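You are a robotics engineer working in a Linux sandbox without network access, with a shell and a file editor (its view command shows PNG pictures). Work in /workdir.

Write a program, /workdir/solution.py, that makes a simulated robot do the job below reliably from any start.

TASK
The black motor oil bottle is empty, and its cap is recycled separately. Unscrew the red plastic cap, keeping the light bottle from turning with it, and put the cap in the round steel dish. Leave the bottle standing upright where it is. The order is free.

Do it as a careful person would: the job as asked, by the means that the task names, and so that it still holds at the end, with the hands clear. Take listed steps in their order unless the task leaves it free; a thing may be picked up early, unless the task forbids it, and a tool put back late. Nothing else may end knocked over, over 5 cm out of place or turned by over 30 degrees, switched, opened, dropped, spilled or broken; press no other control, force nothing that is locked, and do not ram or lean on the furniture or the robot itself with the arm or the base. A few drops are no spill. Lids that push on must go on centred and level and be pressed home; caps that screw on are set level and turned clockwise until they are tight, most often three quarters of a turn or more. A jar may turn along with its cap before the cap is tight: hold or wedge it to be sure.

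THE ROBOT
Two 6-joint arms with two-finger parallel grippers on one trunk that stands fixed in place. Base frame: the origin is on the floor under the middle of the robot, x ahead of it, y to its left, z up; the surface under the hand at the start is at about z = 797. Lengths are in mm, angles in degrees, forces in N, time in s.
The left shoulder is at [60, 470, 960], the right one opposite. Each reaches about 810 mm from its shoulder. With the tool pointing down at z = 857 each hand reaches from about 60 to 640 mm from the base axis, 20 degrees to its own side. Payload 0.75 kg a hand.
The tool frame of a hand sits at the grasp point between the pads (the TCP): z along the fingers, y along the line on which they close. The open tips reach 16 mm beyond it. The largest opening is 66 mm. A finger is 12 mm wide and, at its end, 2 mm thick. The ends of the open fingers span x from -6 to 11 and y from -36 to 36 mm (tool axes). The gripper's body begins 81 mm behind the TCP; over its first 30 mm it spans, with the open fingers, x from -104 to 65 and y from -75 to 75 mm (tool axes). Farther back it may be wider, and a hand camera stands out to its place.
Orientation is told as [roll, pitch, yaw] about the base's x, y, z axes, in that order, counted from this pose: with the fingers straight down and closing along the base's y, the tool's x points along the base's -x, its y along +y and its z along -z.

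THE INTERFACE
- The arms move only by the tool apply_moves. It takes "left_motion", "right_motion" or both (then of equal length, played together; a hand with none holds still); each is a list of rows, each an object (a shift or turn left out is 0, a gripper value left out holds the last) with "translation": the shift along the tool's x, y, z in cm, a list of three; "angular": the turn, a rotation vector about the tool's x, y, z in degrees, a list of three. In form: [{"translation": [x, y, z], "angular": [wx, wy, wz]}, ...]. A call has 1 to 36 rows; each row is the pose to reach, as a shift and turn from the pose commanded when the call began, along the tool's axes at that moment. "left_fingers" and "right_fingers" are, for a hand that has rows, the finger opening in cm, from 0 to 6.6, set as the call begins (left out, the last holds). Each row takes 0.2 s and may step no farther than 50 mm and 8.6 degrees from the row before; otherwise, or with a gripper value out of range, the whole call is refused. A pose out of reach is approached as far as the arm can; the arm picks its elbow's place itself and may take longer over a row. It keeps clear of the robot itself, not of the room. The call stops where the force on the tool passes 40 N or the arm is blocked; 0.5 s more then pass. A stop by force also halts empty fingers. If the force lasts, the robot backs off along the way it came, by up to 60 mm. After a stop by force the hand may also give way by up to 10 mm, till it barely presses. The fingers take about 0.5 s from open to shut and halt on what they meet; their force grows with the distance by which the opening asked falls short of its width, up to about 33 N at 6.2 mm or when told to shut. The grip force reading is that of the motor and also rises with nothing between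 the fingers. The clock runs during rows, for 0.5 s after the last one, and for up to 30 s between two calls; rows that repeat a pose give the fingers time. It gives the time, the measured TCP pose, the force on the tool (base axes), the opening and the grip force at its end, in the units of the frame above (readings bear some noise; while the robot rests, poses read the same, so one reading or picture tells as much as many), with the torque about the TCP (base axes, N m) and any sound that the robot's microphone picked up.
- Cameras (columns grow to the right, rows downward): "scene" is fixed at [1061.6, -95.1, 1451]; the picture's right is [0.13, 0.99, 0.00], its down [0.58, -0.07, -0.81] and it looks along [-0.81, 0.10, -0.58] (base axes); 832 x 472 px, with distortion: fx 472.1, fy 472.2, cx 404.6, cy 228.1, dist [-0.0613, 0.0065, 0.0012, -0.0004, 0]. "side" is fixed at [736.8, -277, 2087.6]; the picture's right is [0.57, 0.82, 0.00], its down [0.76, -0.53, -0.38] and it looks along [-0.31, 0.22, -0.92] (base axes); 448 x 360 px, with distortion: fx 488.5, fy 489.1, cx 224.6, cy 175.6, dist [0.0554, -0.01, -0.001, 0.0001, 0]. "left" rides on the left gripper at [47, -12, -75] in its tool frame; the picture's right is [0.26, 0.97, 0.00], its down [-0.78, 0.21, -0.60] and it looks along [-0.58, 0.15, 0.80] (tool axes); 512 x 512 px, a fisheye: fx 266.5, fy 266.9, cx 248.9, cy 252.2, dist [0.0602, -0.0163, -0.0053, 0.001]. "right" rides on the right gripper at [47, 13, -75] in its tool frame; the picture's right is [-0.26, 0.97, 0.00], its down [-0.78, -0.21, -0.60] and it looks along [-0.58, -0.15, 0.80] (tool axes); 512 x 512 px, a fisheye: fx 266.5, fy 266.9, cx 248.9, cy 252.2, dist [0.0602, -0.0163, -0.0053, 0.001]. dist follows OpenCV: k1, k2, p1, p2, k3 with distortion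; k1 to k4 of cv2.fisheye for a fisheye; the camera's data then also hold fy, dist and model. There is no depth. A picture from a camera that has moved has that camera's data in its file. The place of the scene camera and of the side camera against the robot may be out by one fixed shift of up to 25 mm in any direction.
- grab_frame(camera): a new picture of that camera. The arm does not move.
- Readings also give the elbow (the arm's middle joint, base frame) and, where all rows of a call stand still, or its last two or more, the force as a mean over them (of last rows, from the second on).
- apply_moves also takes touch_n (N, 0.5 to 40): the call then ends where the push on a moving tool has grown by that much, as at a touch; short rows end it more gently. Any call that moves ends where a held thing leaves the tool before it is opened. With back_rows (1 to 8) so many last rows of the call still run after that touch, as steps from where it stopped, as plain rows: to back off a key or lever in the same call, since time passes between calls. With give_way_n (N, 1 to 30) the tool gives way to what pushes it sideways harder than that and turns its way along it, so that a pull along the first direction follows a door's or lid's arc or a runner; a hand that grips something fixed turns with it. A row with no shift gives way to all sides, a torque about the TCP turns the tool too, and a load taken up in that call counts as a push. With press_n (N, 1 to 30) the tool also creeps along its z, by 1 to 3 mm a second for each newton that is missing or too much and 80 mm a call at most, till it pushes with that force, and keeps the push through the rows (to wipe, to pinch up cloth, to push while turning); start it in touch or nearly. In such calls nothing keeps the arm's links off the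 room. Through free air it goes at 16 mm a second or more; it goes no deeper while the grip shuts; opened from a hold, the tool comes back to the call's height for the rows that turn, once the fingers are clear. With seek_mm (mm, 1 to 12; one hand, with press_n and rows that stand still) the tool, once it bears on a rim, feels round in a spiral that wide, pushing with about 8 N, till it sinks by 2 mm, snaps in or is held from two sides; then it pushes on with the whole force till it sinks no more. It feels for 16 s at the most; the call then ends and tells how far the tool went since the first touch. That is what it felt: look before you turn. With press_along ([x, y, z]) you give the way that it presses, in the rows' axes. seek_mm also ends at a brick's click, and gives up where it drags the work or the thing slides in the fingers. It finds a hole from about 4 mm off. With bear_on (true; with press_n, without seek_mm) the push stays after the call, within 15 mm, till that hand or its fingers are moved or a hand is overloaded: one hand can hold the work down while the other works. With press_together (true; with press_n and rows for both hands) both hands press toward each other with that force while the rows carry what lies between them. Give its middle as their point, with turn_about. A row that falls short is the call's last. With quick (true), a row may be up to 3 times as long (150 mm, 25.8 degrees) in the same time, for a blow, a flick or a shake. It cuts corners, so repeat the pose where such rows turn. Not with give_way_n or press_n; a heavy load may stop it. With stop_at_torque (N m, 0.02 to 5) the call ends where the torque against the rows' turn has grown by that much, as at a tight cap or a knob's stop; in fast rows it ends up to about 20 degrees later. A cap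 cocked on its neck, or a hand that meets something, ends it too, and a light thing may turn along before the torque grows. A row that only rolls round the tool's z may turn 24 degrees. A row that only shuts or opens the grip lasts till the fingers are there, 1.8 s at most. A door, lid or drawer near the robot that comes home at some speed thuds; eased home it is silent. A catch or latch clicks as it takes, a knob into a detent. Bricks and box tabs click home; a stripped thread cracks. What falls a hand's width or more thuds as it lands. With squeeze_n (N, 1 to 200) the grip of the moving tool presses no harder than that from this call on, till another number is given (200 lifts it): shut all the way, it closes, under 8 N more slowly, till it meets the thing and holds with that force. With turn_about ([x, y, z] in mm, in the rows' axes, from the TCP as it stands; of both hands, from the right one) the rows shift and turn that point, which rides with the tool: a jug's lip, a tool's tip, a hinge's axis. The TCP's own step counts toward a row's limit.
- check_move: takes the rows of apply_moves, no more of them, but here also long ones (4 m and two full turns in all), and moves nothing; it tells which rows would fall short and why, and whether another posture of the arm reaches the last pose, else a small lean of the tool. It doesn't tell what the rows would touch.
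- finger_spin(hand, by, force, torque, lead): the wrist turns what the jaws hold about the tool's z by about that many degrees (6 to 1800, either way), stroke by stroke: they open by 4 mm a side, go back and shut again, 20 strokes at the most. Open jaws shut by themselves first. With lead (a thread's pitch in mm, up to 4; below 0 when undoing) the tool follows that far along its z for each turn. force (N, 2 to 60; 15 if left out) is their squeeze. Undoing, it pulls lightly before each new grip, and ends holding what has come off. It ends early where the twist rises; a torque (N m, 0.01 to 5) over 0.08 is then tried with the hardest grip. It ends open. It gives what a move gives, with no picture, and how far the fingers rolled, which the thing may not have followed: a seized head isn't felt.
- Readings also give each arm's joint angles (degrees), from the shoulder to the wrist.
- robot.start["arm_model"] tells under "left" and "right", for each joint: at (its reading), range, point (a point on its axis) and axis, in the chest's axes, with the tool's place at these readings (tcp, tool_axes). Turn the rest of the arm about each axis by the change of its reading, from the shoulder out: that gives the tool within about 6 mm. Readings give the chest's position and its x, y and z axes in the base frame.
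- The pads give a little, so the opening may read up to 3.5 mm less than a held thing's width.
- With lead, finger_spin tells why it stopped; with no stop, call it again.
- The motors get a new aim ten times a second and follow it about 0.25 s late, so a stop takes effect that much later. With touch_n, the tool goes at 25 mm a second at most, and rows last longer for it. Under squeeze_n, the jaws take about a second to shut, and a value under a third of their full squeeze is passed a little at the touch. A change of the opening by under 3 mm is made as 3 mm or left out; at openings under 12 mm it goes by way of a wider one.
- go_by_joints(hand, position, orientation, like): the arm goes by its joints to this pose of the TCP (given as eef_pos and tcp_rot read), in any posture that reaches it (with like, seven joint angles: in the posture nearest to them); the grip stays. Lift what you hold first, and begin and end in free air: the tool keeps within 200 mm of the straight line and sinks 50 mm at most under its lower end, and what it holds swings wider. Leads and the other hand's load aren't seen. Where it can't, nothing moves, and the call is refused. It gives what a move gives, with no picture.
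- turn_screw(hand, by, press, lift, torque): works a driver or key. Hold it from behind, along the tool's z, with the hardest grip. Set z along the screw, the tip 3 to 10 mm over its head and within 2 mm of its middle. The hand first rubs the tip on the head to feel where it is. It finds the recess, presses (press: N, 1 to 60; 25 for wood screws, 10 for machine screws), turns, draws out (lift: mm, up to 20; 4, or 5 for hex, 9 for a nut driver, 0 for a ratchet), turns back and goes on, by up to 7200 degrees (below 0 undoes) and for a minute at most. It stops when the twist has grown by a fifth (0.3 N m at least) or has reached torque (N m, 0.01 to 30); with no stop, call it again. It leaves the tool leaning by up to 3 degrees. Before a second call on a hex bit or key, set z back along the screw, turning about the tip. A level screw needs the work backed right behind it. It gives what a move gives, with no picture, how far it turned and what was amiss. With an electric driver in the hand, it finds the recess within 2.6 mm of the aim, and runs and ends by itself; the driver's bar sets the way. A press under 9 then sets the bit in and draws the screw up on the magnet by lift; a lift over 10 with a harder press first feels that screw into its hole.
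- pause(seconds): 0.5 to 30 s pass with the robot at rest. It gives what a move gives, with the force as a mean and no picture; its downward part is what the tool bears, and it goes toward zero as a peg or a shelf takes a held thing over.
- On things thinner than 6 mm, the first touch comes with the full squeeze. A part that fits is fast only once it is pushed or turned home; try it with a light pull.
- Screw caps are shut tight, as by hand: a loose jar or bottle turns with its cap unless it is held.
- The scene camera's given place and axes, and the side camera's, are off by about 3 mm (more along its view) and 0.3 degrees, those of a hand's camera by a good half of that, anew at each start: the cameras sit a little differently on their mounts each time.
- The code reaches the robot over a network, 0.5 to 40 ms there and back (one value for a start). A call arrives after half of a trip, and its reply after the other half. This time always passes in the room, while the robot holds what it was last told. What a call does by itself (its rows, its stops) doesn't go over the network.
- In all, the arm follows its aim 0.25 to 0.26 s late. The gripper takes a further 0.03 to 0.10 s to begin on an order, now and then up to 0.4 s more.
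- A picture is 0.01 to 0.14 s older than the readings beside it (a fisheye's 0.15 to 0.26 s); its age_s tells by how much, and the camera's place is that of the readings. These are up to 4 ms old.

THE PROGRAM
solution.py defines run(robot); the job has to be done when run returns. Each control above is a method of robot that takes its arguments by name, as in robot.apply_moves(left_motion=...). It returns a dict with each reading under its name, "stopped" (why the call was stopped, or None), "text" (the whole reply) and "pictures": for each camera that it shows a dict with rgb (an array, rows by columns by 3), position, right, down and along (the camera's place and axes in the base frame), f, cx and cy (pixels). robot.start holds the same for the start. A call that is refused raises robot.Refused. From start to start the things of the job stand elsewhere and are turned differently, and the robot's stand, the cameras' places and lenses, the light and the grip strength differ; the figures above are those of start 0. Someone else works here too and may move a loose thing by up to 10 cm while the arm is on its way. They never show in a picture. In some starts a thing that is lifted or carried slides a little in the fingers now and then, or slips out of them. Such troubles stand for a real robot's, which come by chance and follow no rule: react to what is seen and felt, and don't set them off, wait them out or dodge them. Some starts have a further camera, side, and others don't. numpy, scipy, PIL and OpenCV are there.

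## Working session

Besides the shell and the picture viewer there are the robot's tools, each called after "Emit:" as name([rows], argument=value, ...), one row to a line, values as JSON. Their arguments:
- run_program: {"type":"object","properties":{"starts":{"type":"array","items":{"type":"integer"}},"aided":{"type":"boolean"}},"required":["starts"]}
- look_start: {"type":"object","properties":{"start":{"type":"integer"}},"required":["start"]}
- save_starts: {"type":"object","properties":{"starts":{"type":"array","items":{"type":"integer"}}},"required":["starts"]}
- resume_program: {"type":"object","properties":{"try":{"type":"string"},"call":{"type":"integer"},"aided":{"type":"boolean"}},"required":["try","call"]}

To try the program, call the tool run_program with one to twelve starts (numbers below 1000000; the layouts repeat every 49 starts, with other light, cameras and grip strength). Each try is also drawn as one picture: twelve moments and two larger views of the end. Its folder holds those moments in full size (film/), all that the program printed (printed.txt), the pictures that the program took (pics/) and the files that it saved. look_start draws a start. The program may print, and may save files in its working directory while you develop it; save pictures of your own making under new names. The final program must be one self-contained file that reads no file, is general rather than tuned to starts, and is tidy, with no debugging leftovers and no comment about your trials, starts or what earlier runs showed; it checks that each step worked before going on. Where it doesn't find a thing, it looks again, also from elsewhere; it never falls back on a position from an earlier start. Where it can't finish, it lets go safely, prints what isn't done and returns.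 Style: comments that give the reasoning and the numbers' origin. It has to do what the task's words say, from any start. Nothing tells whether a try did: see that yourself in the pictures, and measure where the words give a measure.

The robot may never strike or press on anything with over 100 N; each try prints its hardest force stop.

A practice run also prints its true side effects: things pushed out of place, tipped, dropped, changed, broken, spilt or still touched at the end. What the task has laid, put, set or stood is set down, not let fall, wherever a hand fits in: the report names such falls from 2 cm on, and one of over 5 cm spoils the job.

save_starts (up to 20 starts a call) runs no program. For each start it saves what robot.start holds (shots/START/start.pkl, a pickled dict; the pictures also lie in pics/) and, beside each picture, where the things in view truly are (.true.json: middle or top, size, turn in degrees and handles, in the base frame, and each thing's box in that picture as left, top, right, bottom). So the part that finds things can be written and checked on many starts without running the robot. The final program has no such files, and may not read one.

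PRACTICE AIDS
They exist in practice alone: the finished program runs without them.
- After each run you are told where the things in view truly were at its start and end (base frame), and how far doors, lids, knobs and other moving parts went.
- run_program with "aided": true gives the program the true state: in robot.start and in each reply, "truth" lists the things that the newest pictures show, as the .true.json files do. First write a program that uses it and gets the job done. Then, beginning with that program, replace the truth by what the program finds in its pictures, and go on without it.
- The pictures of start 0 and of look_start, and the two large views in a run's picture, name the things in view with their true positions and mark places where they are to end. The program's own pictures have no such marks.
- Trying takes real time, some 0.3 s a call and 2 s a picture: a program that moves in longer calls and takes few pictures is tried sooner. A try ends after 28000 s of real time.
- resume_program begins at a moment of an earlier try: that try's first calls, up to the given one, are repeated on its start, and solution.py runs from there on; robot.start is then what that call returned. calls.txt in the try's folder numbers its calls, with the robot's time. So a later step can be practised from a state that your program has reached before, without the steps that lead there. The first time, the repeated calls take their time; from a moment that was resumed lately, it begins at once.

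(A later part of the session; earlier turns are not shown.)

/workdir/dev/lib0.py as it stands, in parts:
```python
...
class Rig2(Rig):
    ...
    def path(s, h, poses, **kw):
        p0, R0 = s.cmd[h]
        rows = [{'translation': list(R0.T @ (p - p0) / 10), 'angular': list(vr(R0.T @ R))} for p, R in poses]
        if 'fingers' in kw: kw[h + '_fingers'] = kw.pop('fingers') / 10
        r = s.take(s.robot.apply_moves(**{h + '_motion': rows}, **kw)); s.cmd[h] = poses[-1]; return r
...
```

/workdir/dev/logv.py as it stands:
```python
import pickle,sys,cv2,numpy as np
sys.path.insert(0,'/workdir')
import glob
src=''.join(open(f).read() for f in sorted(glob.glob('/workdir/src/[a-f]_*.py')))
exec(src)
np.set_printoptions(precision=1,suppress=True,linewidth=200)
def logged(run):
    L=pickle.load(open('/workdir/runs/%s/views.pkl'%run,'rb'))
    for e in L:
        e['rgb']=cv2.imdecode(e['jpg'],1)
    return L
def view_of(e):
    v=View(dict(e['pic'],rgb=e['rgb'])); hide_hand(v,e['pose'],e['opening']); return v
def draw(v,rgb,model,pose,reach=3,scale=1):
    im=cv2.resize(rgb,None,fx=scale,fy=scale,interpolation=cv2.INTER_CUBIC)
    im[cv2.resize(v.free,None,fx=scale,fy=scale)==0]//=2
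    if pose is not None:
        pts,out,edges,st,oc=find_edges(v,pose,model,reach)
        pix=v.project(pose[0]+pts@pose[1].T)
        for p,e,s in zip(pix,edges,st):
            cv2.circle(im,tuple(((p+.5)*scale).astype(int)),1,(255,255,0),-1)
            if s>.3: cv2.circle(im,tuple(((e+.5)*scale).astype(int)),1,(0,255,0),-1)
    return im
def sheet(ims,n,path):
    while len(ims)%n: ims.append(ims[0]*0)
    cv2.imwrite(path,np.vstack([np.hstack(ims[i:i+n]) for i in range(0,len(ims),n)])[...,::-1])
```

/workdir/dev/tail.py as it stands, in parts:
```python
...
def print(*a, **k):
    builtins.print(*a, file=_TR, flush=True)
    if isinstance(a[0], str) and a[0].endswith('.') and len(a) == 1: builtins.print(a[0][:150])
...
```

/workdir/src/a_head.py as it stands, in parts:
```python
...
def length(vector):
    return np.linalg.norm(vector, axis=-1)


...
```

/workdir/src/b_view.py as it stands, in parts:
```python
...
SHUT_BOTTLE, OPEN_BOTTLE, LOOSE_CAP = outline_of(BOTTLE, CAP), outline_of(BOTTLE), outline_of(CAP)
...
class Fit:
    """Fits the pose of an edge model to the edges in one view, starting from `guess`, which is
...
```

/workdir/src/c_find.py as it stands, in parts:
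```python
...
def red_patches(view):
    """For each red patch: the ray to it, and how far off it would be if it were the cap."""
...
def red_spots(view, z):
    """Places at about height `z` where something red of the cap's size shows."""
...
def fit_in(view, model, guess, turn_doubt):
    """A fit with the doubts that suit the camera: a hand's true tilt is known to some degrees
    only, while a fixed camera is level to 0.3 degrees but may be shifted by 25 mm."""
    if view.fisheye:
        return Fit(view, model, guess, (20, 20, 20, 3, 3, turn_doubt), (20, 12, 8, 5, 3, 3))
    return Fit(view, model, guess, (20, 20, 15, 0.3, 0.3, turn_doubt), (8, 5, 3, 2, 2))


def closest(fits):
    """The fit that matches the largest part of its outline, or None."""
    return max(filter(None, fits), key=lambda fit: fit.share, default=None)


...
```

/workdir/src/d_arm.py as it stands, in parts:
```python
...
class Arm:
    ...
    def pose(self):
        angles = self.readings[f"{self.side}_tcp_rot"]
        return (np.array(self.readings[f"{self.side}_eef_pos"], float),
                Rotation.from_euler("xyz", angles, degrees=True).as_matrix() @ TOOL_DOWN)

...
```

```bash
cd /workdir; for s in 1 12; do echo "== $s"; grep -A70 'FAULT: dropped' runs/017_start$s/trace.txt | cut -c1-150; done
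```

```text
== 1
FAULT: dropped
  t147 r travel at [ 579.  -143.6  941.3] e [ 0.3 -0.2  1.1] [-0.2 -0.5 -0. ] F 6 q4 74 w 0.0 o [364.2 185.3 907.1] 
   #20 find_dish (array([601.4, -97.2, 805.9]), 'yaw 0.1', 'tilt', array([-2.5,  3.2]), 's 0.84 0.00 n 86', 'lev', array([595.7, -89.8, 807.8]))
  t149 r travel at [ 585.1 -132.6  940.5] e [ 0.3 -1.2  0.3] [-0.2 -0.3  0.2] F 21 q4 69 w 0.0 o [364.2 185.3 907.1] 
   #21 find_dish (array([601.8, -97. , 806.3]), 'yaw 0.1', 'tilt', array([-2.8,  2.4]), 's 0.90 0.00 n 88', 'lev', array([595.1, -91.4, 807.2]))
SETDOWN [595.1 -91.4 818.2] az 75 lean 52 held [ 1.7 -0.   3.1]
  t153 r follow at [ 591.8 -100.5  848.4] e [-1.  -0.1  0.7] [ 0.   0.1 -0.1] F 21 q4 66 w 0.0 o [364.2 185.2 907.1] 
  t155 r follow at [594.8 -91.8 832.3] e [0.  1.  0.6] [-0.  0.  0.] F 22 q4 63 w 0.0 o [364.1 185.2 907.1] 
  t156 r follow at [595.4 -91.6 830.3] e [0.6 1.2 1.6] [ 0.  -0.4  0.2] F 5 q4 63 w 0.0 o [364.1 185.2 907.1] 
  t157 r follow at [595.7 -92.  827.2] e [0.9 0.8 1.5] [ 0.  -0.4 -0.1] F 7 q4 64 w 0.0 o [364.1 185.2 907.1] 
  t158 r follow at [594.1 -92.1 823.3] e [-0.7  0.7  0.6] [-0.  -0.2  0.1] F 8 q4 64 w 0.0 o [364.1 185.2 907.1] 
  t159 r follow at [594.1 -92.  823.2] e [-0.7  0.8  3.5] [-0.  -0.2 -0. ] F 17 q4 64 w 0.0 o [364.1 185.2 907.1] 
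Starting afresh: the cap has slipped out.
GLANCE t159 None (array([ 371.5,  160.6, 1012. ]), '290') [ 590.8 -101.5  811. ] None
  t160 r fing0  at [594.3 -91.9 823.2] e [-0.5  0.9  3.5] [ 0.1 -0.2 -0. ] F 16 q4 64 w 0.0 o [364.1 185.2 907.1] 
The cap has slipped out of the fingers.
  t162 r fing66 at [592.2 -86.3 825.7] e [-2.6  6.5  6. ] [ 0.6 -0.1  0.3] F 8 q4 63 w 65.5 o [364.1 185.2 907. ] 
  t166 r follow at [ 584.1 -132.   940.4] e [-0.2  0.8 -0.3] [ 0.2 -0.1  0.1] F 24 q4 70 w 65.9 o [364.1 185.1 907. ] 
  t169 r travel at [ 288.  -407.9 1135. ] e [ 1.2  1.3 -0.9] [0.1 0.3 0.1] F 10 q4 100 w 65.9 o [364.  185.1 907. ] 
  t170 l follow at [362.6 186.6 907. ] e [ 0.7 -0.4  2.5] [-0.2 -0.4 -0.1] F 11 q4 141 w 54.1 o [ 286.9 -409.2 1136.1] 
  t172 l fing66 at [361.1 187.2 905. ] e [-0.8  0.2  0.5] [ 0.  -0.1 -0.3] F 5 q4 141 w 66.0 o [ 286.7 -409.4 1135.9] 
  t174 l follow at [336.5 252.2 921.5] e [-1.8 -0.2 -1.6] [0.3 0.4 0.2] F 15 q4 150 w 66.0 o [ 286.5 -409.6 1135.8] 
RELEASED True
  t179 l travel at [ 286.8  409.1 1136. ] e [ 0.  -0.1  0.1] [-0.2  0.1 -0. ] F 13 q4 100 w 66.0 o [ 285.8 -409.9 1135.6] 
GLANCE t179 on the table (array([ 371.5,  160.6, 1012. ]), '290') [ 590.4 -113.8  811. ] [430.3  21.2 805.8]
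  t183 r travel at [404.7 -13.7 927.5] e [-0.  -0.9  0.8] [-0.3  0.1 -0.1] F 17 q4 86 w 65.9 o [ 287.3  409.  1137.1] 
   #23 find_loose_cap (array([448.5,  32.4, 815.5]), 'yaw -0.3', 'tilt', array([-1.3,  0.7]), 's 0.90 0.90 n 38', 'lev', array([445.8,  33.8, 815.1]))
  t187 r follow at [430.4  14.4 880.6] e [-0.8  0.   0.1] [-0.1  0.3  0.2] F 18 q4 78 w 65.9 o [ 287.3  409.1 1137.6] 
   #24 find_loose_cap (array([445.5,  31.9, 813.9]), 'yaw 0.1', 'tilt', array([-1.,  1.]), 's 0.93 0.93 n 40', 'lev', array([444.3,  33. , 814. ]))
  t190 r follow at [437.5  23.4 844.8] e [ 0.2 -0.3  0.4] [ 0.3 -0.2  0.1] F 18 q4 76 w 65.9 o [ 287.4  409.  1137.8] 
   #25 find_loose_cap (array([442.8,  31.5, 813.4]), 'yaw 0.0', 'tilt', array([-0.6,  1.1]), 's 0.89 0.89 n 38', 'lev', array([442.5,  32.1, 813.5]))
  t193 r follow at [439.9  28.5 824. ] e [ 0.1 -0.   0.1] [ 0.3 -0.1 -0.2] F 20 q4 74 w 65.9 o [ 287.5  408.9 1137.9] 
  t195 r fing0  at [439.7  29.8 824.3] e [-0.1  1.3  0.4] [ 0.3 -0.1  0. ] F 13 q4 74 w 37.8 o [ 287.6  408.9 1137.9] 
  t199 r follow at [405.1 -11.8 926.6] e [ 0.4  1.  -0.1] [ 0.3 -0.1 -0.2] F 21 q4 86 w 37.8 o [ 287.7  408.8 1137.9] 
  t200 r travel at [ 545.8 -143.   941.1] e [-1.   0.1  0.4] [ 0.2 -0.1  0.3] F 19 q4 82 w 37.8 o [ 287.7  408.8 1137.9] 
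   #26 find_dish (array([599.7, -98.4, 818.8]), 'yaw 0.0', 'tilt', array([-2.1,  1.8]), 's 0.88 0.00 n 61', 'lev', array([595.2, -94.7, 818.4]))
  t202 r travel at [ 559.6 -120.5  941.7] e [-0.8 -1.4  1. ] [-0.2 -0.  -0.1] F 21 q4 73 w 37.8 o [ 287.7  408.8 1137.9] 
   #27 find_dish (array([600.7, -98.6, 817.5]), 'yaw 0.0', 'tilt', array([-2.6,  1.4]), 's 0.89 0.00 n 81', 'lev', array([595. , -95.6, 816.4]))
SETDOWN [595.  -95.6 827.4] az 35 lean 34 held [ 3.9  1.1 11.9]
  t206 r follow at [ 585.5 -101.6  861.4] e [-0.9  1.4 -0.9] [0.1 0.3 0. ] F 20 q4 67 w 37.8 o [ 287.8  408.7 1137.9] 
  t208 r follow at [593.1 -98.3 846.5] e [0.2 0.2 0.2] [-0.2 -0.   0.1] F 22 q4 65 w 37.8 o [ 287.8  408.7 1137.8] 
  t209 r follow at [593.2 -98.3 843.1] e [ 0.3  0.2 -0.2] [0.1 0.  0.1] F 8 q4 65 w 37.8 o [ 287.8  408.7 1137.8] 
  t210 r follow at [593.  -98.5 840.5] e [ 0.1 -0.   0.2] [ 0.1 -0.   0.2] F 8 q4 65 w 37.8 o [ 287.8  408.7 1137.8] 
  t211 r follow at [593.3 -98.8 838.4] e [ 0.4 -0.3  1.1] [ 0.1 -0.   0.1] F 7 q4 65 w 37.8 o [ 287.8  408.7 1137.8] 
  t212 r follow at [593.8 -98.2 838.6] e [0.9 0.3 4.3] [ 0.3 -0.3  0.1] F 8 q4 65 w 37.8 o [ 287.8  408.7 1137.8] 
  t213 r fing54 at [594.  -99.5 835. ] e [ 1.1 -1.   0.7] [ 0.  -0.3 -0.2] F 9 q4 66 w 53.8 o [ 287.9  408.5 1137.6] 
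  t217 r follow at [ 558.7 -122.   955.1] e [-0.3  0.3 -0.2] [ 0.2 -0.3  0.1] F 23 q4 73 w 53.8 o [ 287.9  408.5 1137.6] 
  t220 r travel at [ 287.9 -408.7 1135.7] e [ 1.1  0.5 -0.2] [ 0.1 -0.3  0. ] F 7 q4 100 w 53.8 o [ 288.   408.5 1137.5] 
  t222 r fing66 at [ 286.8 -410.  1136.7] e [ 0.  -0.8  0.8] [-0.  -0.2 -0. ] F 4 q4 100 w 65.8 o [ 288.   408.5 1137.5] 
GLANCE t222 in the dish (array([ 371.5,  160.6, 1012. ]), '290') [ 588.6 -113.8  811. ] [430.3  21.2 805.8]
The cap lies in the dish.
== 12
FAULT: dropped
  t120 r travel at [ 628.7 -247.5  939.9] e [-0.  -0.7 -0.3] [-0.4 -0.1 -0. ] F 19 q4 74 w 0.0 o [457.6  84.  901.8] 
   #16 find_dish (array([ 654.4, -199.3,  804.7]), 'yaw 0.1', 'tilt', array([-2.2,  3.1]), 's 0.84 0.00 n 85', 'lev', array([ 649.2, -192. ,  806.7]))
  t123 r travel at [ 630.6 -231.9  939.8] e [-0.7 -0.9 -0.4] [-0.1 -0.2  0. ] F 19 q4 72 w 0.0 o [457.6  84.  901.8] 
   #17 find_dish (array([ 654.9, -199.2,  805.6]), 'yaw 0.1', 'tilt', array([-2.4,  2.9]), 's 0.86 0.00 n 83', 'lev', array([ 649.3, -192.5,  806.5]))
SETDOWN [ 649.3 -192.5  817.5] az 65 lean 52 held [ 1.7 -0.   3.1]
  t127 r follow at [ 645.2 -200.4  847.3] e [-0.1  0.6  0.3] [-0.4  0.2  0. ] F 19 q4 67 w 0.0 o [457.5  84.  901.8] 
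  t128 r follow at [ 649.8 -194.   831.2] e [ 1.1 -0.2  0.2] [-0.2 -0.2  0.1] F 20 q4 65 w 0.0 o [457.5  83.9 901.8] 
  t129 r follow at [ 649.9 -194.   828.6] e [ 1.2 -0.2  0.6] [-0.  -0.3 -0.1] F 6 q4 65 w 0.0 o [457.5  83.9 901.8] 
  t130 r follow at [ 648.6 -193.9  823.1] e [-0.1 -0.1 -1.9] [-0.1  0.3 -0. ] F 10 q4 65 w 0.0 o [457.5  83.9 901.8] 
  t131 r follow at [ 648.6 -193.6  821.5] e [-0.1  0.2 -0.5] [-0.   0.2  0.1] F 7 q4 65 w 0.0 o [457.5  83.9 901.8] 
  t132 r follow at [ 648.8 -193.1  821.7] e [0.1 0.7 2.7] [0.2 0.  0.1] F 8 q4 65 w 0.0 o [457.5  83.9 901.8] 
  t133 r follow at [ 649.3 -192.7  821.6] e [0.6 1.1 5.6] [ 0.5 -0.2  0. ] F 11 q4 65 w 0.0 o [457.5  83.9 901.7] 
Starting afresh: the cap has slipped out.
GLANCE t133 None (array([ 476.9,   65.9, 1012. ]), '319') [ 646.9 -207.   811. ] None
  t135 r fing0  at [ 649.3 -192.6  821.3] e [0.6 1.2 5.3] [ 0.5 -0.2  0. ] F 9 q4 65 w 0.0 o [457.5  83.9 901.7] 
The cap has slipped out of the fingers.
  t137 r fing66 at [ 649.  -185.9  825.1] e [0.3 7.9 9.1] [ 1.1 -0.4  0.1] F 12 q4 65 w 64.7 o [457.4  83.9 901.7] 
  t141 r follow at [ 631.4 -232.8  942.4] e [ 0.1 -1.4  2.4] [ 0.2 -0.3 -0.3] F 21 q4 72 w 65.5 o [457.4  83.8 901.7] 
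  t144 r travel at [ 287.4 -409.  1136.1] e [0.6 0.2 0.2] [ 0.1 -0.3  0.2] F 8 q4 100 w 65.5 o [457.3  83.8 901.7] 
  t145 l follow at [456.6  84.8 901.7] e [0.9 0.6 1.1] [-0.3 -0.3  0.1] F 6 q4 119 w 53.6 o [ 287.  -409.3 1136.6] 
  t146 l fing66 at [456.3  85.  900.5] e [ 0.6  0.8 -0.1] [-0.  -0.1  0.1] F 5 q4 119 w 65.5 o [ 287.  -409.3 1137.4] 
  t149 l follow at [401.2 131.4 904.4] e [0.  0.3 0. ] [-0.3 -0.3  0.2] F 17 q4 135 w 65.5 o [ 287.  -409.2 1138. ] 
RELEASED True
  t156 l travel at [ 287.2  409.2 1134.6] e [ 0.4 -0.  -1.3] [ 0.1 -0.1 -0.2] F 9 q4 100 w 65.5 o [ 286.5 -409.2 1138.8] 
GLANCE t156 on the table (array([ 476.9,   65.9, 1012. ]), '319') [ 648.8 -220.7  811. ] [403.4 -24.5 806.1]
  t160 r travel at [404.3 -68.9 926.2] e [-0.9 -1.7 -0.3] [-0.4 -0.   0. ] F 15 q4 92 w 65.5 o [ 286.5  409.6 1136. ] 
   #19 find_loose_cap (array([422.6, -15.5, 800.4]), 'yaw -1.1', 'tilt', array([-2.2,  0.7]), 's 0.92 0.92 n 40', 'lev', array([417.7, -13.8, 800.5]))
  t163 r follow at [418.8 -38.3 865.9] e [0.  0.5 0.1] [0.1 0.2 0.2] F 15 q4 88 w 65.5 o [ 286.8  409.6 1137. ] 
   #20 find_loose_cap (array([418.3, -15.2, 802.4]), 'yaw -4.9', 'tilt', array([-2.7,  2.5]), 's 0.95 0.95 n 40', 'lev', array([415.3, -12.4, 803.6]))
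  t166 r follow at [414.8 -23.8 833.5] e [-1.   0.9 -0.5] [-0.2 -0.3  0.3] F 16 q4 86 w 65.5 o [ 286.8  409.5 1138. ] 
   #21 find_loose_cap (array([416.9, -14.3, 803.9]), 'yaw -5.0', 'tilt', array([-4. ,  2.9]), 's 0.94 0.94 n 39', 'lev', array([414.8, -12.8, 804.4]))
  t169 r follow at [415.  -17.4 815.8] e [-0.1  0.6  1.1] [0.3 0.1 0.1] F 16 q4 86 w 65.5 o [ 286.6  409.8 1138.3] 
  t171 r fing0  at [416.9 -16.7 816.2] e [1.8 1.3 1.5] [ 0.3 -0.3 -0.4] F 14 q4 86 w 38.0 o [ 286.6  409.9 1138.5] 
  t175 r follow at [406.3 -67.  927.8] e [1.1 0.2 1.3] [ 0.2 -0.3 -0.2] F 17 q4 93 w 38.0 o [ 286.6  410.  1138.9] 
  t177 r travel at [ 616.3 -249.9  940. ] e [-1.2 -0.1 -0.5] [-0.2 -0.   0.3] F 16 q4 80 w 38.0 o [ 286.5  410.  1139.1] 
   #22 find_dish (array([ 658.2, -209.1,  811.8]), 'yaw 0.0', 'tilt', array([-1.4,  3.9]), 's 0.87 0.00 n 77', 'lev', array([ 655.1, -200.5,  814. ]))
  t179 r travel at [ 624.1 -231.6  939.8] e [-0.5 -1.3 -0.7] [-0.  -0.2  0. ] F 19 q4 76 w 38.0 o [ 286.4  410.1 1139.3] 
   #23 find_dish (array([ 658.7, -208.7,  812.2]), 'yaw 0.1', 'tilt', array([-2.3,  3.3]), 's 0.91 0.00 n 93', 'lev', array([ 653.6, -201.4,  812.4]))
SETDOWN [ 653.6 -201.4  823.4] az 44 lean 40 held [ 4.3  0.9 10.8]
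  t183 r follow at [ 645.6 -209.3  858.1] e [-0.4  0.8  1.3] [ 0.  -0.   0.2] F 17 q4 71 w 38.0 o [ 286.3  410.  1139.5] 
  t185 r follow at [ 651.5 -204.6  841.6] e [-0.2 -0.1  0.8] [-0.1 -0.1  0.2] F 19 q4 69 w 38.0 o [ 286.3  410.1 1139.6] 
  t186 r follow at [ 650.9 -204.   838. ] e [-0.8  0.5  0.2] [0.  0.2 0.2] F 13 q4 69 w 38.0 o [ 286.2  410.1 1139.6] 
  t186 r follow at [ 651.6 -204.1  834.9] e [-0.1  0.4  0.1] [-0.1  0.1 -0.2] F 5 q4 69 w 38.0 o [ 286.2  410.1 1139.7] 
  t187 r follow at [ 652.5 -203.9  834.7] e [0.8 0.6 2.9] [ 0.1 -0.1 -0.3] F 8 q4 69 w 38.0 o [ 286.2  410.1 1139.7] 
  t188 r follow at [ 653.  -203.5  834.6] e [1.3 1.  5.8] [ 0.2 -0.3 -0.1] F 9 q4 69 w 38.0 o [ 286.2  410.1 1139.8] 
  t190 r fing54 at [ 652.  -203.1  829.8] e [0.3 1.4 1. ] [ 0.3 -0.1 -0. ] F 7 q4 69 w 53.9 o [ 286.1  410.2 1139.9] 
  t194 r follow at [ 622.6 -233.3  951.2] e [0.5 0.2 1.4] [ 0.1 -0.5 -0. ] F 20 q4 76 w 54.2 o [ 286.   410.2 1140. ] 
  t197 r travel at [ 288.3 -409.  1136.6] e [1.5 0.2 0.7] [ 0.3 -0.4  0.2] F 12 q4 100 w 54.2 o [ 285.9  410.3 1140.3] 
  t198 r fing66 at [ 286.4 -410.3 1136.3] e [-0.4 -1.1  0.4] [-0.1  0.1 -0.2] F 7 q4 100 w 66.1 o [ 285.8  410.4 1140.4] 
GLANCE t198 in the dish (array([ 476.9,   65.9, 1012. ]), '319') [ 648.7 -220.6  811. ] [403.4 -24.5 806.1]
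The cap lies in the dish.
```

```bash
cd /workdir && for s in 26 0; do echo "== $s"; grep -A140 'FAULT: dropped' runs/017_start$s/trace.txt | grep -v follow | cut -c1-170; done
```

```text
== 26
FAULT: dropped
  t119 l travel at [308.8 131.9 926.6] e [ 0.8 -0.5  0.1] [0.  0.2 0.4] F 16 q4 118 w 0.0 o [315.6 -61.6 893.3] 
SETDOWN [350. 125. 808.] az -10 lean 40 held [ 1.3 -0.   3.5]
Starting afresh: the cap has slipped out.
GLANCE t126 None (array([ 340.4,  -54.8, 1012. ]), '20') [ 662.5 -216.   811. ] None
  t128 l fing0  at [348.3 124.5 819.4] e [-0.4 -0.7  3.1] [-0.2 -0.2  0.1] F 14 q4 118 w 0.0 o [315.8 -61.8 893.1] 
The cap has slipped out of the fingers.
  t130 l fing66 at [345.6 118.  821.1] e [-3.1 -7.2  4.8] [-0.8 -0.6 -1.2] F 8 q4 118 w 65.3 o [315.8 -61.8 893.1] 
  t137 l travel at [ 287.1  409.  1134.8] e [ 0.3 -0.2 -1.1] [ 0.2 -0.1  0. ] F 15 q4 100 w 65.9 o [315.9 -61.8 893.1] 
  t140 r fing66 at [315.4 -64.6 891.5] e [ 1.3 -0.3  0.9] [ 0.  -0.2  0.1] F 6 q4 121 w 65.9 o [ 287.3  409.1 1135.8] 
RELEASED True
  t148 r travel at [ 287.5 -409.2 1134.5] e [ 0.7  0.  -1.4] [-0.2  0.4 -0.2] F 10 q4 100 w 65.9 o [ 287.7  409.2 1136.9] 
GLANCE t148 on the table (array([ 340.4,  -54.8, 1012. ]), '20') [ 662.4 -216.   811. ] [432.8 162.5 806.3]
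  t152 l travel at [399.6 190.5 927.4] e [-0.7  1.2  0.5] [0.3 0.3 0. ] F 14 q4 109 w 65.9 o [ 287.5 -409.2 1136. ] 
   #15 find_loose_cap (array([458.3, 149.1, 811.4]), 'yaw -0.3', 'tilt', array([-1.3, -2.2]), 's 0.87 0.87 n 36', 'lev', array([455.6, 144.7, 811.7]))
   #16 find_loose_cap None
Starting afresh: the cap is not where it lay.
GLANCE t157 on the table (array([ 340.4,  -54.8, 1012. ]), '20') [ 662.4 -216.   811. ] [432.9 162.5 806.4]
  t163 l travel at [ 286.6  409.4 1135.1] e [-0.2  0.2 -0.8] [ 0.1 -0.2  0. ] F 14 q4 100 w 65.9 o [ 287.1 -409.5 1137.9] 
GLANCE t163 on the table (array([ 340.4,  -54.8, 1012. ]), '20') [ 662.3 -215.9  811. ] [432.7 162.7 806.1]
  t166 l travel at [425.4 204.6 928.2] e [0.4 0.3 1.4] [ 0.1 -0.1  0.1] F 8 q4 105 w 65.9 o [ 287.  -409.6 1138.1] 
   #17 find_loose_cap None
Starting afresh: the cap is not where it lay.
GLANCE t167 on the table (array([ 340.4,  -54.8, 1012. ]), '20') [ 662.4 -216.   811. ] [433.2 162.2 807.2]
  t170 l travel at [ 287.6  408.5 1134.6] e [ 0.8 -0.7 -1.3] [-0.  -0.  -0.5] F 9 q4 100 w 65.9 o [ 287.1 -409.8 1138.7] 
GLANCE t170 on the table (array([ 340.4,  -54.8, 1012. ]), '20') [ 662.3 -216.   811. ] [432.7 162.6 806.2]
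  t173 l travel at [425.4 205.6 927.2] e [0.4 1.  0.7] [ 0.3 -0.  -0. ] F 7 q4 111 w 65.9 o [ 287.  -409.8 1138.8] 
   #18 find_loose_cap (array([445.8, 155.8, 794.5]), 'yaw 0.5', 'tilt', array([-1.8, -2.1]), 's 0.91 0.91 n 37', 'lev', array([441.7, 150.8, 795.9]))
   #19 find_loose_cap (array([443.3, 148.1, 798.7]), 'yaw 2.0', 'tilt', array([-2.2, -4.5]), 's 0.89 0.89 n 39', 'lev', array([441. , 143.1, 800.8]))
   #20 find_loose_cap (array([443.3, 145.8, 801.9]), 'yaw 3.2', 'tilt', array([-2.1, -6.1]), 's 0.84 0.84 n 36', 'lev', array([442.3, 142.8, 802.9]))
  t185 l fing0  at [442.5 146.4 812.7] e [ 1.1 -1.5 -0.5] [-0.1 -0.3  0. ] F 11 q4 105 w 37.8 o [ 286.4 -409.6 1139.5] 
  t190 l travel at [352.1 168.5 926.6] e [ 2.1  1.  -0.1] [ 0.2 -0.3  0.1] F 17 q4 115 w 37.8 o [ 286.3 -409.8 1139.8] 
SETDOWN [350. 125. 808.] az -90 lean 34 held [2.6 1.5 9.7]
  t204 l fing54 at [349.1 128.9 808.9] e [0.6 0.6 1.8] [-0.2 -0.1  0.1] F 8 q4 116 w 53.7 o [ 286.  -409.9 1140.3] 
  t211 l travel at [ 287.2  408.8 1135. ] e [ 0.4 -0.4 -0.9] [-0.1 -0.1 -0.2] F 14 q4 100 w 53.7 o [ 285.8 -409.9 1140.5] 
  t213 l fing66 at [ 287.4  409.5 1135.8] e [ 0.6  0.3 -0.1] [ 0.1 -0.   0.3] F 14 q4 100 w 65.6 o [ 285.8 -409.9 1140.5] 
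GLANCE t213 on the table (array([ 340.4,  -54.8, 1012. ]), '20') [ 662.3 -215.9  811. ] [339. 139. 806.]
  t218 r travel at [308.2 106.9 926.3] e [-0.7 -1.6 -0.1] [-0.2  0.1 -0.2] F 20 q4 77 w 65.9 o [ 287.9  409.6 1136.5] 
   #22 find_loose_cap (array([374.2, 122.6, 810.2]), 'yaw -0.7', 'tilt', array([0. , 1.4]), 's 0.85 0.85 n 38', 'lev', array([374.2, 125.4, 810.7]))
   #23 find_loose_cap (array([371.9, 123.3, 809.2]), 'yaw -0.1', 'tilt', array([0.2, 3. ]), 's 0.83 0.83 n 36', 'lev', array([372.1, 126.8, 810.1]))
   #24 find_loose_cap (array([371.2, 124.8, 809. ]), 'yaw -0.0', 'tilt', array([0.2, 3.9]), 's 0.81 0.81 n 36', 'lev', array([371.3, 126.9, 809.7]))
  t230 r fing0  at [367.7 123.1 819.6] e [ 0.5  0.3 -0.1] [-0.1  0.1  0.2] F 23 q4 64 w 37.5 o [ 288.1  409.6 1137.2] 
  t236 r travel at [ 619.9 -217.9  943.7] e [0.4 0.2 3.3] [ 0.1 -0.1  0. ] F 9 q4 81 w 37.5 o [ 288.2  409.5 1137.2] 
   #25 find_dish (array([ 676.7, -227.5,  810.4]), 'yaw -0.0', 'tilt', array([1.6, 3.1]), 's 0.73 0.00 n 71', 'lev', array([ 680.4, -220.4,  811.7]))
  t239 r travel at [ 635.9 -221.9  939.7] e [-1.7 -0.1 -0.7] [ 0.1  0.3 -0. ] F 23 q4 76 w 37.5 o [ 288.2  409.6 1137.2] 
   #26 find_dish (array([ 676.2, -227.7,  809.6]), 'yaw -0.0', 'tilt', array([1. , 3.1]), 's 0.78 0.00 n 73', 'lev', array([ 678.5, -220.6,  810.2]))
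SETDOWN [ 678.5 -220.6  821.2] az 2 lean 46 held [ 7.6  1.  13.9]
  t249 r fing54 at [ 673.9 -220.8  833.8] e [ 0.1  0.9 -1.4] [ 0.1 -0.1  0.2] F 6 q4 69 w 53.7 o [ 288.3  409.6 1137.1] 
  t256 r travel at [ 287.6 -408.  1134.6] e [ 0.8  1.2 -1.3] [-0.4 -0.1  0.2] F 10 q4 100 w 53.7 o [ 288.4  409.5 1137. ] 
  t258 r fing66 at [ 287.2 -409.4 1135.3] e [ 0.4 -0.2 -0.6] [0.1 0.1 0. ] F 8 q4 100 w 65.6 o [ 288.4  409.6 1137. ] 
GLANCE t258 in the dish (array([ 340.4,  -54.8, 1012. ]), '20') [ 663.3 -219.8  811. ] [339. 139. 806.]
The cap lies in the dish.
== 0
FAULT: dropped
  t140 r travel at [547.4 -70.2 943.3] e [0.  0.3 2.8] [ 0.1 -0.3  0.1] F 7 q4 69 w 0.0 o [367.2  84.3 908. ] 
   #19 find_dish (array([573.8, -21.6, 810.4]), 'yaw 0.0', 'tilt', array([ 1.8, -0.7]), 's 0.83 0.00 n 78', 'lev', array([577.8, -23.2, 810.7]))
  t143 r travel at [544.  -52.4 938.8] e [-1.5 -1.3 -1.7] [-0.2  0.5 -0.1] F 19 q4 70 w 0.0 o [367.2  84.3 908. ] 
   #20 find_dish (array([575.3, -19.5, 811.5]), 'yaw 0.0', 'tilt', array([ 1.2, -1.2]), 's 0.83 0.00 n 86', 'lev', array([578.1, -22.2, 811.6]))
SETDOWN [578.1 -22.2 822.6] az 41 lean 40 held [1.3 0.  3.5]
Starting afresh: the cap has slipped out.
GLANCE t152 None (array([ 385.3,   66.2, 1012. ]), '317') [568.3 -32.2 811. ] None
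  t154 r fing0  at [576.8 -22.3 830. ] e [-0.3  0.7  2.1] [ 0.1 -0.3  0.2] F 10 q4 58 w 0.0 o [367.3  84.4 907.8] 
The cap has slipped out of the fingers.
  t156 r fing66 at [576.6 -22.3 829.5] e [-0.5  0.7  1.6] [ 0.1 -0.2  0.1] F 12 q4 58 w 65.8 o [367.3  84.5 907.8] 
  t162 r travel at [ 288.1 -409.3 1135.3] e [ 1.3 -0.1 -0.6] [-0.1 -0.  -0.1] F 11 q4 100 w 65.8 o [367.3  84.5 907.7] 
  t165 l fing66 at [365.7  86.3 906.3] e [0.8 1.  0.7] [-0.1 -0.2 -0.1] F 5 q4 132 w 66.0 o [ 287.5 -409.9 1135.2] 
RELEASED True
  t175 l travel at [ 286.9  408.7 1135. ] e [ 0.1 -0.5 -0.9] [-0.1  0.  -0. ] F 13 q4 100 w 66.0 o [ 286.4 -410.3 1135.2] 
GLANCE t175 on the bottle (array([ 371.3,   58.5, 1012. ]), '136') [568.3 -33.2 811. ] None
PLAN ('53', 'left', array([316.1,  75. , 104. ]), array([0., 0., 0.]), array([39.5, 79.5]), 40.0)
  t178 l travel at [ 288.8  139.3 1073. ] e [ 0.4  0.9 -0. ] [0.  0.1 0. ] F 7 q4 120 w 66.0 o [ 286.2 -410.2 1135.5] 
   #22 find_bottle (array([ 390.3,   61.9, 1022.8]), 'yaw 141.8', 'tilt', array([1.6, 1.3]), 's 0.52 0.44 n 80', 'lev', array([ 391.6,   63.1, 1023.9]))
PLAN ('59', 'left', array([321.8,  87. , 104. ]), array([0., 0., 0.]), array([20.6, 95.6]), 48.0)
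  t188 l travel at [312.4 125.5 911.2] e [-0.7  0.7 -0.6] [ 0.2  0.1 -0. ] F 12 q4 144 w 66.0 o [ 285.7 -410.5 1135.3] 
   #23 find_bottle (array([ 392.7,   67.8, 1012.5]), 'yaw -44.9', 'tilt', array([1.4, 2.8]), 's 0.61 0.45 n 67', 'lev', array([ 390.3,   62.9, 1011.5]))
   #24 find_bottle (array([ 390.4,   67.6, 1009.4]), 'yaw -45.1', 'tilt', array([2.7, 1.9]), 's 0.73 0.49 n 58', 'lev', array([ 385.7,   64.2, 1010.1]))
  t196 l fing0  at [366.2  83.8 905.2] e [ 0.3 -0.2 -0.9] [ 0.  -0.1  0.2] F 12 q4 132 w 54.2 o [ 285.3 -410.6 1135.4] 
  t199 r travel at [ 396.7    6.9 1064.4] e [-0.3 -1.4  0.9] [-0.2 -0.4  0. ] F 20 q4 66 w 65.8 o [366.6  83.5 905.2] 
   #25 find_bottle None
Starting afresh: the right hand does not see the bottle.
GLANCE t200 on the bottle (array([ 370.4,   57.6, 1012. ]), '135') [568.3 -33.1 811. ] None
  t205 r travel at [ 287.8 -408.1 1135.4] e [ 1.   1.1 -0.5] [0.2 0.1 0. ] F 7 q4 100 w 65.8 o [367.3  83.  905. ] 
  t208 l fing66 at [366.1  84.7 903.4] e [ 0.2  0.7 -0.7] [0.1 0.1 0.2] F 4 q4 132 w 66.0 o [ 287.8 -409.5 1136.1] 
RELEASED True
  t218 l travel at [ 287.1  408.5 1135.4] e [ 0.3 -0.7 -0.5] [ 0.2 -0.1 -0.3] F 13 q4 100 w 66.0 o [ 287.7 -410.  1138.1] 
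GLANCE t218 on the bottle (array([ 370.7,   57.7, 1012. ]), '136') [568.3 -33.1 811. ] None
PLAN ('56', 'left', array([315.8,  75. , 104. ]), array([0., 0., 0.]), array([39.5, 79.5]), 40.0)
  t222 l travel at [ 289.1  138.8 1073. ] e [ 0.9  0.7 -0. ] [-0.   0.2  0.3] F 7 q4 120 w 66.0 o [ 287.4 -410.2 1138.5] 
   #27 find_bottle (array([ 389.8,   60.5, 1020.7]), 'yaw 141.5', 'tilt', array([1.1, 1.9]), 's 0.55 0.42 n 85', 'lev', array([ 390.8,   62.2, 1020.1]))
PLAN ('61', 'left', array([321.5,  87. , 104. ]), array([0., 0., 0.]), array([20.6, 95.6]), 48.0)
  t231 l travel at [312.4 125.7 912.3] e [-0.2  1.3  0.5] [-0.1  0.   0.2] F 11 q4 144 w 66.0 o [ 287.  -410.4 1139.5] 
   #28 find_bottle (array([ 388.8,   70. , 1009.1]), 'yaw -41.5', 'tilt', array([0.7, 3.2]), 's 0.56 0.26 n 61', 'lev', array([ 387.5,   64.7, 1006.9]))
   #29 find_bottle (array([ 389.8,   67.1, 1006.7]), 'yaw -43.6', 'tilt', array([1.8, 2.4]), 's 0.75 0.46 n 62', 'lev', array([ 386.6,   62.9, 1006.5]))
  t239 l fing0  at [366.7  81.9 902.4] e [ 0.4 -0.3 -0.1] [-0.   0.3  0. ] F 8 q4 131 w 54.2 o [ 286.6 -410.3 1139.9] 
  t242 r travel at [ 396.5    7.2 1064.9] e [ 0.3 -0.3  1.4] [ 0.  -0.2 -0.1] F 21 q4 66 w 65.8 o [366.9  81.6 902.4] 
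   #30 find_bottle (array([ 384.1,   61.7, 1012.6]), 'yaw -48.9', 'tilt', array([3.3, 2. ]), 's 0.74 0.97 n 79', 'lev', array([ 387. ,   63.5, 1013.9]))
   #31 find_bottle (array([ 384.3,   61.6, 1012.6]), 'yaw -49.1', 'tilt', array([3.3, 1.9]), 's 0.76 0.98 n 78', 'lev', array([ 385.8,   62.4, 1013.1]))
   #32 find_bottle (array([ 384.3,   62. , 1012.6]), 'yaw -49.3', 'tilt', array([3.3, 1.6]), 's 0.73 0.96 n 70', 'lev', array([ 384.6,   62.2, 1012.6]))
   #33 find_bottle (array([ 386.5,   62. , 1015. ]), 'yaw -41.5', 'tilt', array([ 0.8, -1.4]), 's 0.60 0.83 n 62', 'lev', array([ 386.5,   62. , 1015.1]))
  t258 r fing0  at [ 384.2   60.2 1017.3] e [-0.9 -1.3 -1.1] [0.1 0.2 0.1] F 16 q4 63 w 38.2 o [367.8  80.8 902.2] 
PULL True
  t270 r travel at [528.6 -49.  942.3] e [ 0.4 -0.7  1.9] [ 0.4  0.1 -0.1] F 7 q4 76 w 37.6 o [368.   80.7 902.1] 
   #34 find_dish (array([576.8, -17.3, 812.9]), 'yaw 0.0', 'tilt', array([ 1.1, -2.1]), 's 0.77 0.00 n 79', 'lev', array([579.3, -21.9, 812.8]))
  t273 r travel at [538.7 -57.2 940.2] e [-0.7 -0.9 -0.3] [-0.2 -0.1 -0.2] F 20 q4 72 w 37.6 o [368.   80.7 902.1] 
   #35 find_dish (array([575.4, -19.6, 811.6]), 'yaw 0.0', 'tilt', array([ 1.2, -1.3]), 's 0.82 0.00 n 80', 'lev', array([578.1, -22.5, 811.6]))
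SETDOWN [570.6 -29.  822.6] az 41 lean 40 held [2.7 1.8 6.3]
  t284 r fing54 at [572.  -31.8 829. ] e [ 1.7 -0.1  4.1] [ 0.6 -0.3 -0.1] F 11 q4 63 w 53.4 o [368.1  80.6 902.1] 
  t291 r travel at [ 287.6 -409.  1135.2] e [ 0.8  0.2 -0.7] [-0.2 -0.1 -0. ] F 7 q4 100 w 53.6 o [368.   80.5 902.1] 
  t292 r fing66 at [ 287.1 -409.4 1136.3] e [ 0.3 -0.2  0.4] [-0.2 -0.1 -0.1] F 7 q4 100 w 65.6 o [368.   80.5 902.1] 
  t295 l fing66 at [366.7  82.7 901.3] e [0.4 0.5 0.8] [-0.3  0.1  0. ] F 4 q4 132 w 66.0 o [ 287.1 -409.7 1137.2] 
RELEASED True
  t306 l travel at [ 287.   408.7 1135. ] e [ 0.2 -0.5 -0.9] [-0.1  0.  -0. ] F 13 q4 100 w 66.0 o [ 286.8 -409.9 1138.8] 
GLANCE t306 in the dish (array([ 386.6,   62.9, 1012. ]), '316') [566.4 -31.4 811. ] None
The cap lies in the dish.
```

```bash
cd /workdir && cat > /tmp/v/s.py <<'E'
import sys; sys.path.insert(0,'/workdir/dev')
from logv import *
ims=[]
L=logged('017_start26')
for i in (16,17,18):
    e=L[i]; v=view_of(e); name,a,r=e['fits'][0]
    G=[a[0]]+[(s,np.eye(3)) for s in red_spots(v,808)]
    for g in G:
        f=fit_in(v,LOOSE_CAP,g,15); print(i,g[0],'->',f.pose[0],np.degrees(f.pose[1][:2,2]),'%.2f'%f.share)
    print('   ',[(r_,round(d)) for r_,d in red_patches(v)])
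    ims.append(draw(v,e['rgb'],LOOSE_CAP,f.pose,3,1))
e=logged('017_start0')[25]; ims.append(e['rgb'])
sheet(ims,4,'/tmp/v/a.png')
E
python /tmp/v/s.py
```

```text
16 [458.3 149.1 811.4] -> [475.4 133.2 790.6] [ 0.6 -5. ] 0.31
16 [458.4 143.9 806.6] -> [478.8 131.5 786.7] [ 2.7 -2.2] 0.35
    [(array([ 0.5, -0.3, -0.8]), 157), (array([ 0.6, -0.8, -0.1]), 540), (array([ 1. , -0.2, -0. ]), 184)]
17 [432.7 162.7 806.1] -> [455.7 151.2 794.8] [0.3 0.7] 0.35
17 [452.9 155.8 796.7] -> [460.9 136.2 778.5] [ 2.  -0.7] 0.34
17 [ 691.8 -549.5  808. ] -> [ 697.1 -560.5  806. ] [-0.4 -3.3] 0.57
17 [ 798.  -577.4  808. ] -> [ 793.9 -584.8  806.5] [ 0.3 -1.8] 0.56
    [(array([ 0.2, -0.6, -0.8]), 221), (array([ 0.3, -0.9, -0.2]), 1204), (array([ 0.2, -1. , -0.2]), 760), (array([ 0.4, -0.9, -0.2]), 1034), (array([ 0.6, -0.8, -0.2]), 641)]
18 [432.7 162.6 806.2] -> [445.8 155.8 794.5] [-1.8 -2.1] 0.91
18 [445.2 157.8 795.9] -> [445.8 155.6 794.3] [-1.9 -2.1] 0.91
18 [ 655.9 -469.8  808. ] -> [ 658.6 -480.9  809.4] [-0.5 -2.9] 0.52
18 [ 757.6 -510.1  808. ] -> [ 755.3 -520.   805.3] [-1.1 -2. ] 0.60
    [(array([ 0.2, -0.6, -0.8]), 210), (array([ 0.3, -0.9, -0.2]), 1202), (array([ 0.2, -1. , -0.1]), 825), (array([ 0.4, -0.9, -0.2]), 1038), (array([ 0.6, -0.8, -0.2]), 766), (array([ 0.9, -0.3, -0.2]), 411)]
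```

View /tmp/v/a.png

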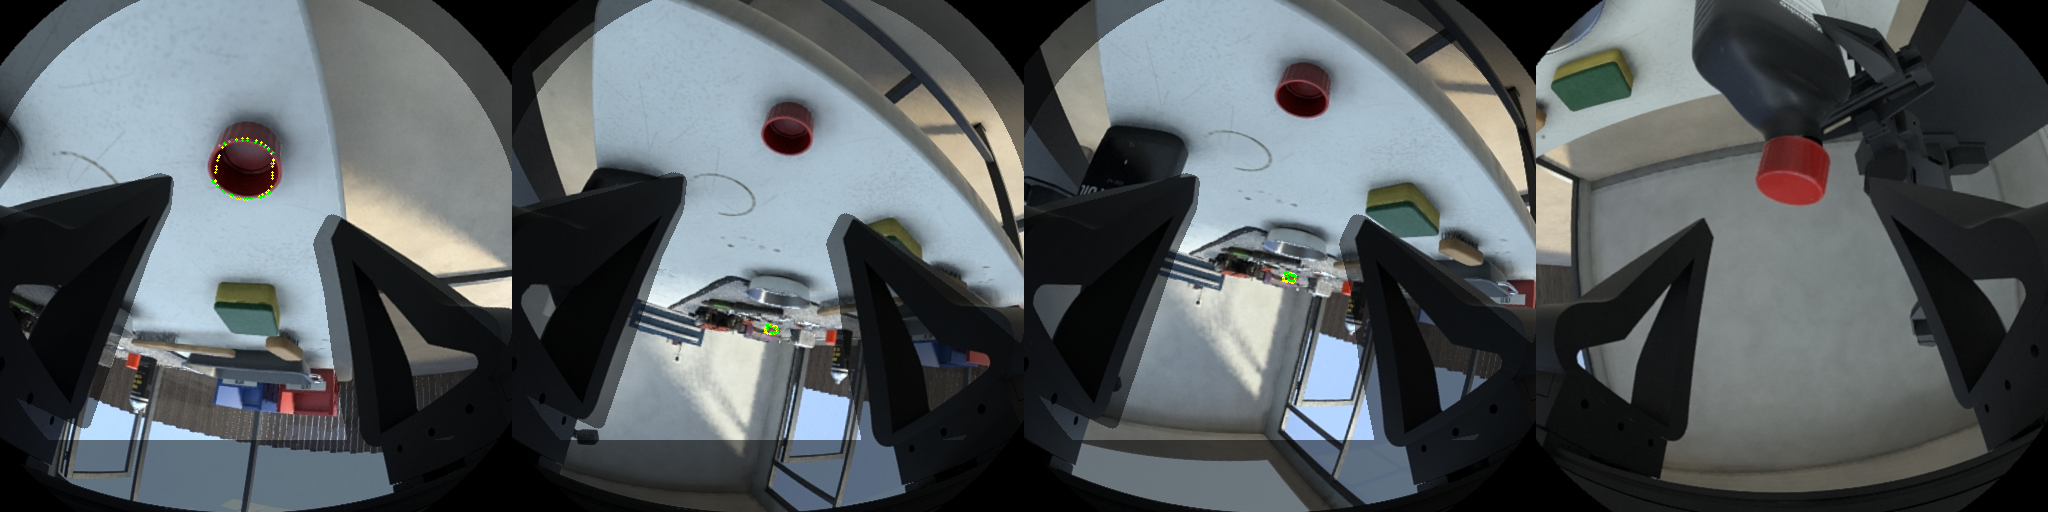

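```bash
cd /workdir && cat > /tmp/v/s.py <<'E'
import sys,glob,os; sys.path.insert(0,'/workdir/dev')
from logv import *
for d in sorted(glob.glob('/workdir/runs/01[3-7]_*')):
    run=os.path.basename(d)
    if 'find_loose_cap' not in open(d+'/trace.txt').read(): continue
    for i,e in enumerate(logged(run)):
        for name,a,r in e['fits']:
            if name!='find_loose_cap' or not a: continue
            v=view_of(e); ex=a[0]
            P=[ex[0]]+[s for s in red_spots(v,808) if length(s-ex[0])<80]
            out=[]
            for parts,reaches in (((1,),(20,12,8,5,3,3)),((0.85,),(20,12,8,5,3,3)),((0.85,1),(8,8,5,3,3)),((0.85,0.92,1,1.08),(5,5,5,3,3))):
                f=closest(Fit(v,LOOSE_CAP,(v.eye+k*(p-v.eye),ex[1]),(20,20,20,3,3,15),reaches) for p in P for k in parts)
                out.append('%.2f'%f.share)
            print(run,i,'%.2f'%(r[1] if r else 0),out)
E
python /tmp/v/s.py
```

```text
013_start15 16 0.88 ['0.88', '0.94', '0.93', '0.93']
013_start15 17 0.89 ['0.89', '0.92', '0.92', '0.91']
013_start15 18 0.90 ['0.89', '0.90', '0.91', '0.90']
013_start17 20 0.85 ['0.85', '0.89', '0.88', '0.89']
013_start17 21 0.91 ['0.91', '0.93', '0.93', '0.93']
013_start17 22 0.89 ['0.90', '0.91', '0.89', '0.90']
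013_start19 16 0.93 ['0.93', '0.94', '0.94', '0.94']
013_start19 17 0.96 ['0.96', '0.96', '0.96', '0.97']
013_start19 18 0.92 ['0.92', '0.93', '0.92', '0.93']
014_start26 15 0.83 ['0.84', '0.89', '0.85', '0.86']
014_start26 16 0.87 ['0.87', '0.87', '0.87', '0.87']
014_start26 17 0.91 ['0.91', '0.90', '0.91', '0.91']
014_start29 20 0.87 ['0.85', '0.91', '0.91', '0.90']
014_start29 21 0.89 ['0.90', '0.89', '0.90', '0.90']
014_start29 22 0.90 ['0.90', '0.90', '0.90', '0.90']
014_start30 15 0.89 ['0.89', '0.92', '0.93', '0.92']
014_start30 16 0.91 ['0.91', '0.92', '0.92', '0.92']
014_start30 17 0.89 ['0.88', '0.90', '0.88', '0.89']
015_start55 15 0.90 ['0.90', '0.91', '0.91', '0.91']
015_start55 16 0.95 ['0.95', '0.95', '0.95', '0.95']
015_start55 17 0.92 ['0.92', '0.92', '0.93', '0.94']
015_start59 15 0.85 ['0.85', '0.91', '0.90', '0.89']
015_start59 16 0.91 ['0.91', '0.92', '0.92', '0.92']
015_start59 17 0.87 ['0.87', '0.88', '0.87', '0.89']
016_start14 16 0.88 ['0.85', '0.89', '0.88', '0.87']
016_start14 17 0.90 ['0.90', '0.90', '0.90', '0.92']
016_start14 18 0.92 ['0.92', '0.92', '0.92', '0.92']
016_start26 15 0.88 ['0.88', '0.90', '0.87', '0.89']
016_start26 16 0.86 ['0.86', '0.86', '0.86', '0.86']
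016_start26 17 0.90 ['0.90', '0.90', '0.90', '0.90']
016_start6 16 0.87 ['0.87', '0.89', '0.89', '0.90']
016_start6 17 0.90 ['0.91', '0.92', '0.93', '0.93']
016_start6 18 0.88 ['0.88', '0.91', '0.91', '0.91']
017_start1 23 0.90 ['0.89', '0.88', '0.89', '0.89']
017_start1 24 0.93 ['0.93', '0.93', '0.93', '0.93']
017_start1 25 0.89 ['0.89', '0.89', '0.89', '0.90']
017_start12 19 0.92 ['0.91', '0.94', '0.94', '0.92']
017_start12 20 0.95 ['0.95', '0.95', '0.96', '0.95']
017_start12 21 0.94 ['0.94', '0.94', '0.94', '0.94']
017_start14 16 0.91 ['0.91', '0.91', '0.91', '0.91']
017_start14 17 0.94 ['0.94', '0.94', '0.94', '0.94']
017_start14 18 0.87 ['0.87', '0.88', '0.87', '0.88']
017_start18 17 0.94 ['0.94', '0.93', '0.94', '0.94']
017_start18 18 0.93 ['0.93', '0.93', '0.94', '0.94']
017_start18 19 0.91 ['0.91', '0.91', '0.91', '0.93']
017_start26 15 0.87 ['0.87', '0.89', '0.89', '0.87']
017_start26 16 0.00 ['0.36', '0.86', '0.86', '0.86']
017_start26 17 0.00 ['0.35', '0.90', '0.90', '0.90']
017_start26 18 0.91 ['0.91', '0.92', '0.92', '0.92']
017_start26 19 0.89 ['0.89', '0.89', '0.90', '0.90']
017_start26 20 0.84 ['0.84', '0.84', '0.84', '0.84']
017_start26 22 0.85 ['0.86', '0.85', '0.86', '0.86']
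017_start26 23 0.83 ['0.83', '0.83', '0.83', '0.83']
017_start26 24 0.81 ['0.81', '0.80', '0.84', '0.81']
017_start5 17 0.96 ['0.96', '0.95', '0.96', '0.96']
017_start5 18 0.97 ['0.97', '0.97', '0.97', '0.97']
017_start5 19 0.95 ['0.95', '0.95', '0.95', '0.95']
017_start9 21 0.89 ['0.90', '0.92', '0.92', '0.93']
017_start9 22 0.88 ['0.89', '0.89', '0.90', '0.90']
017_start9 23 0.93 ['0.94', '0.94', '0.93', '0.93']
```

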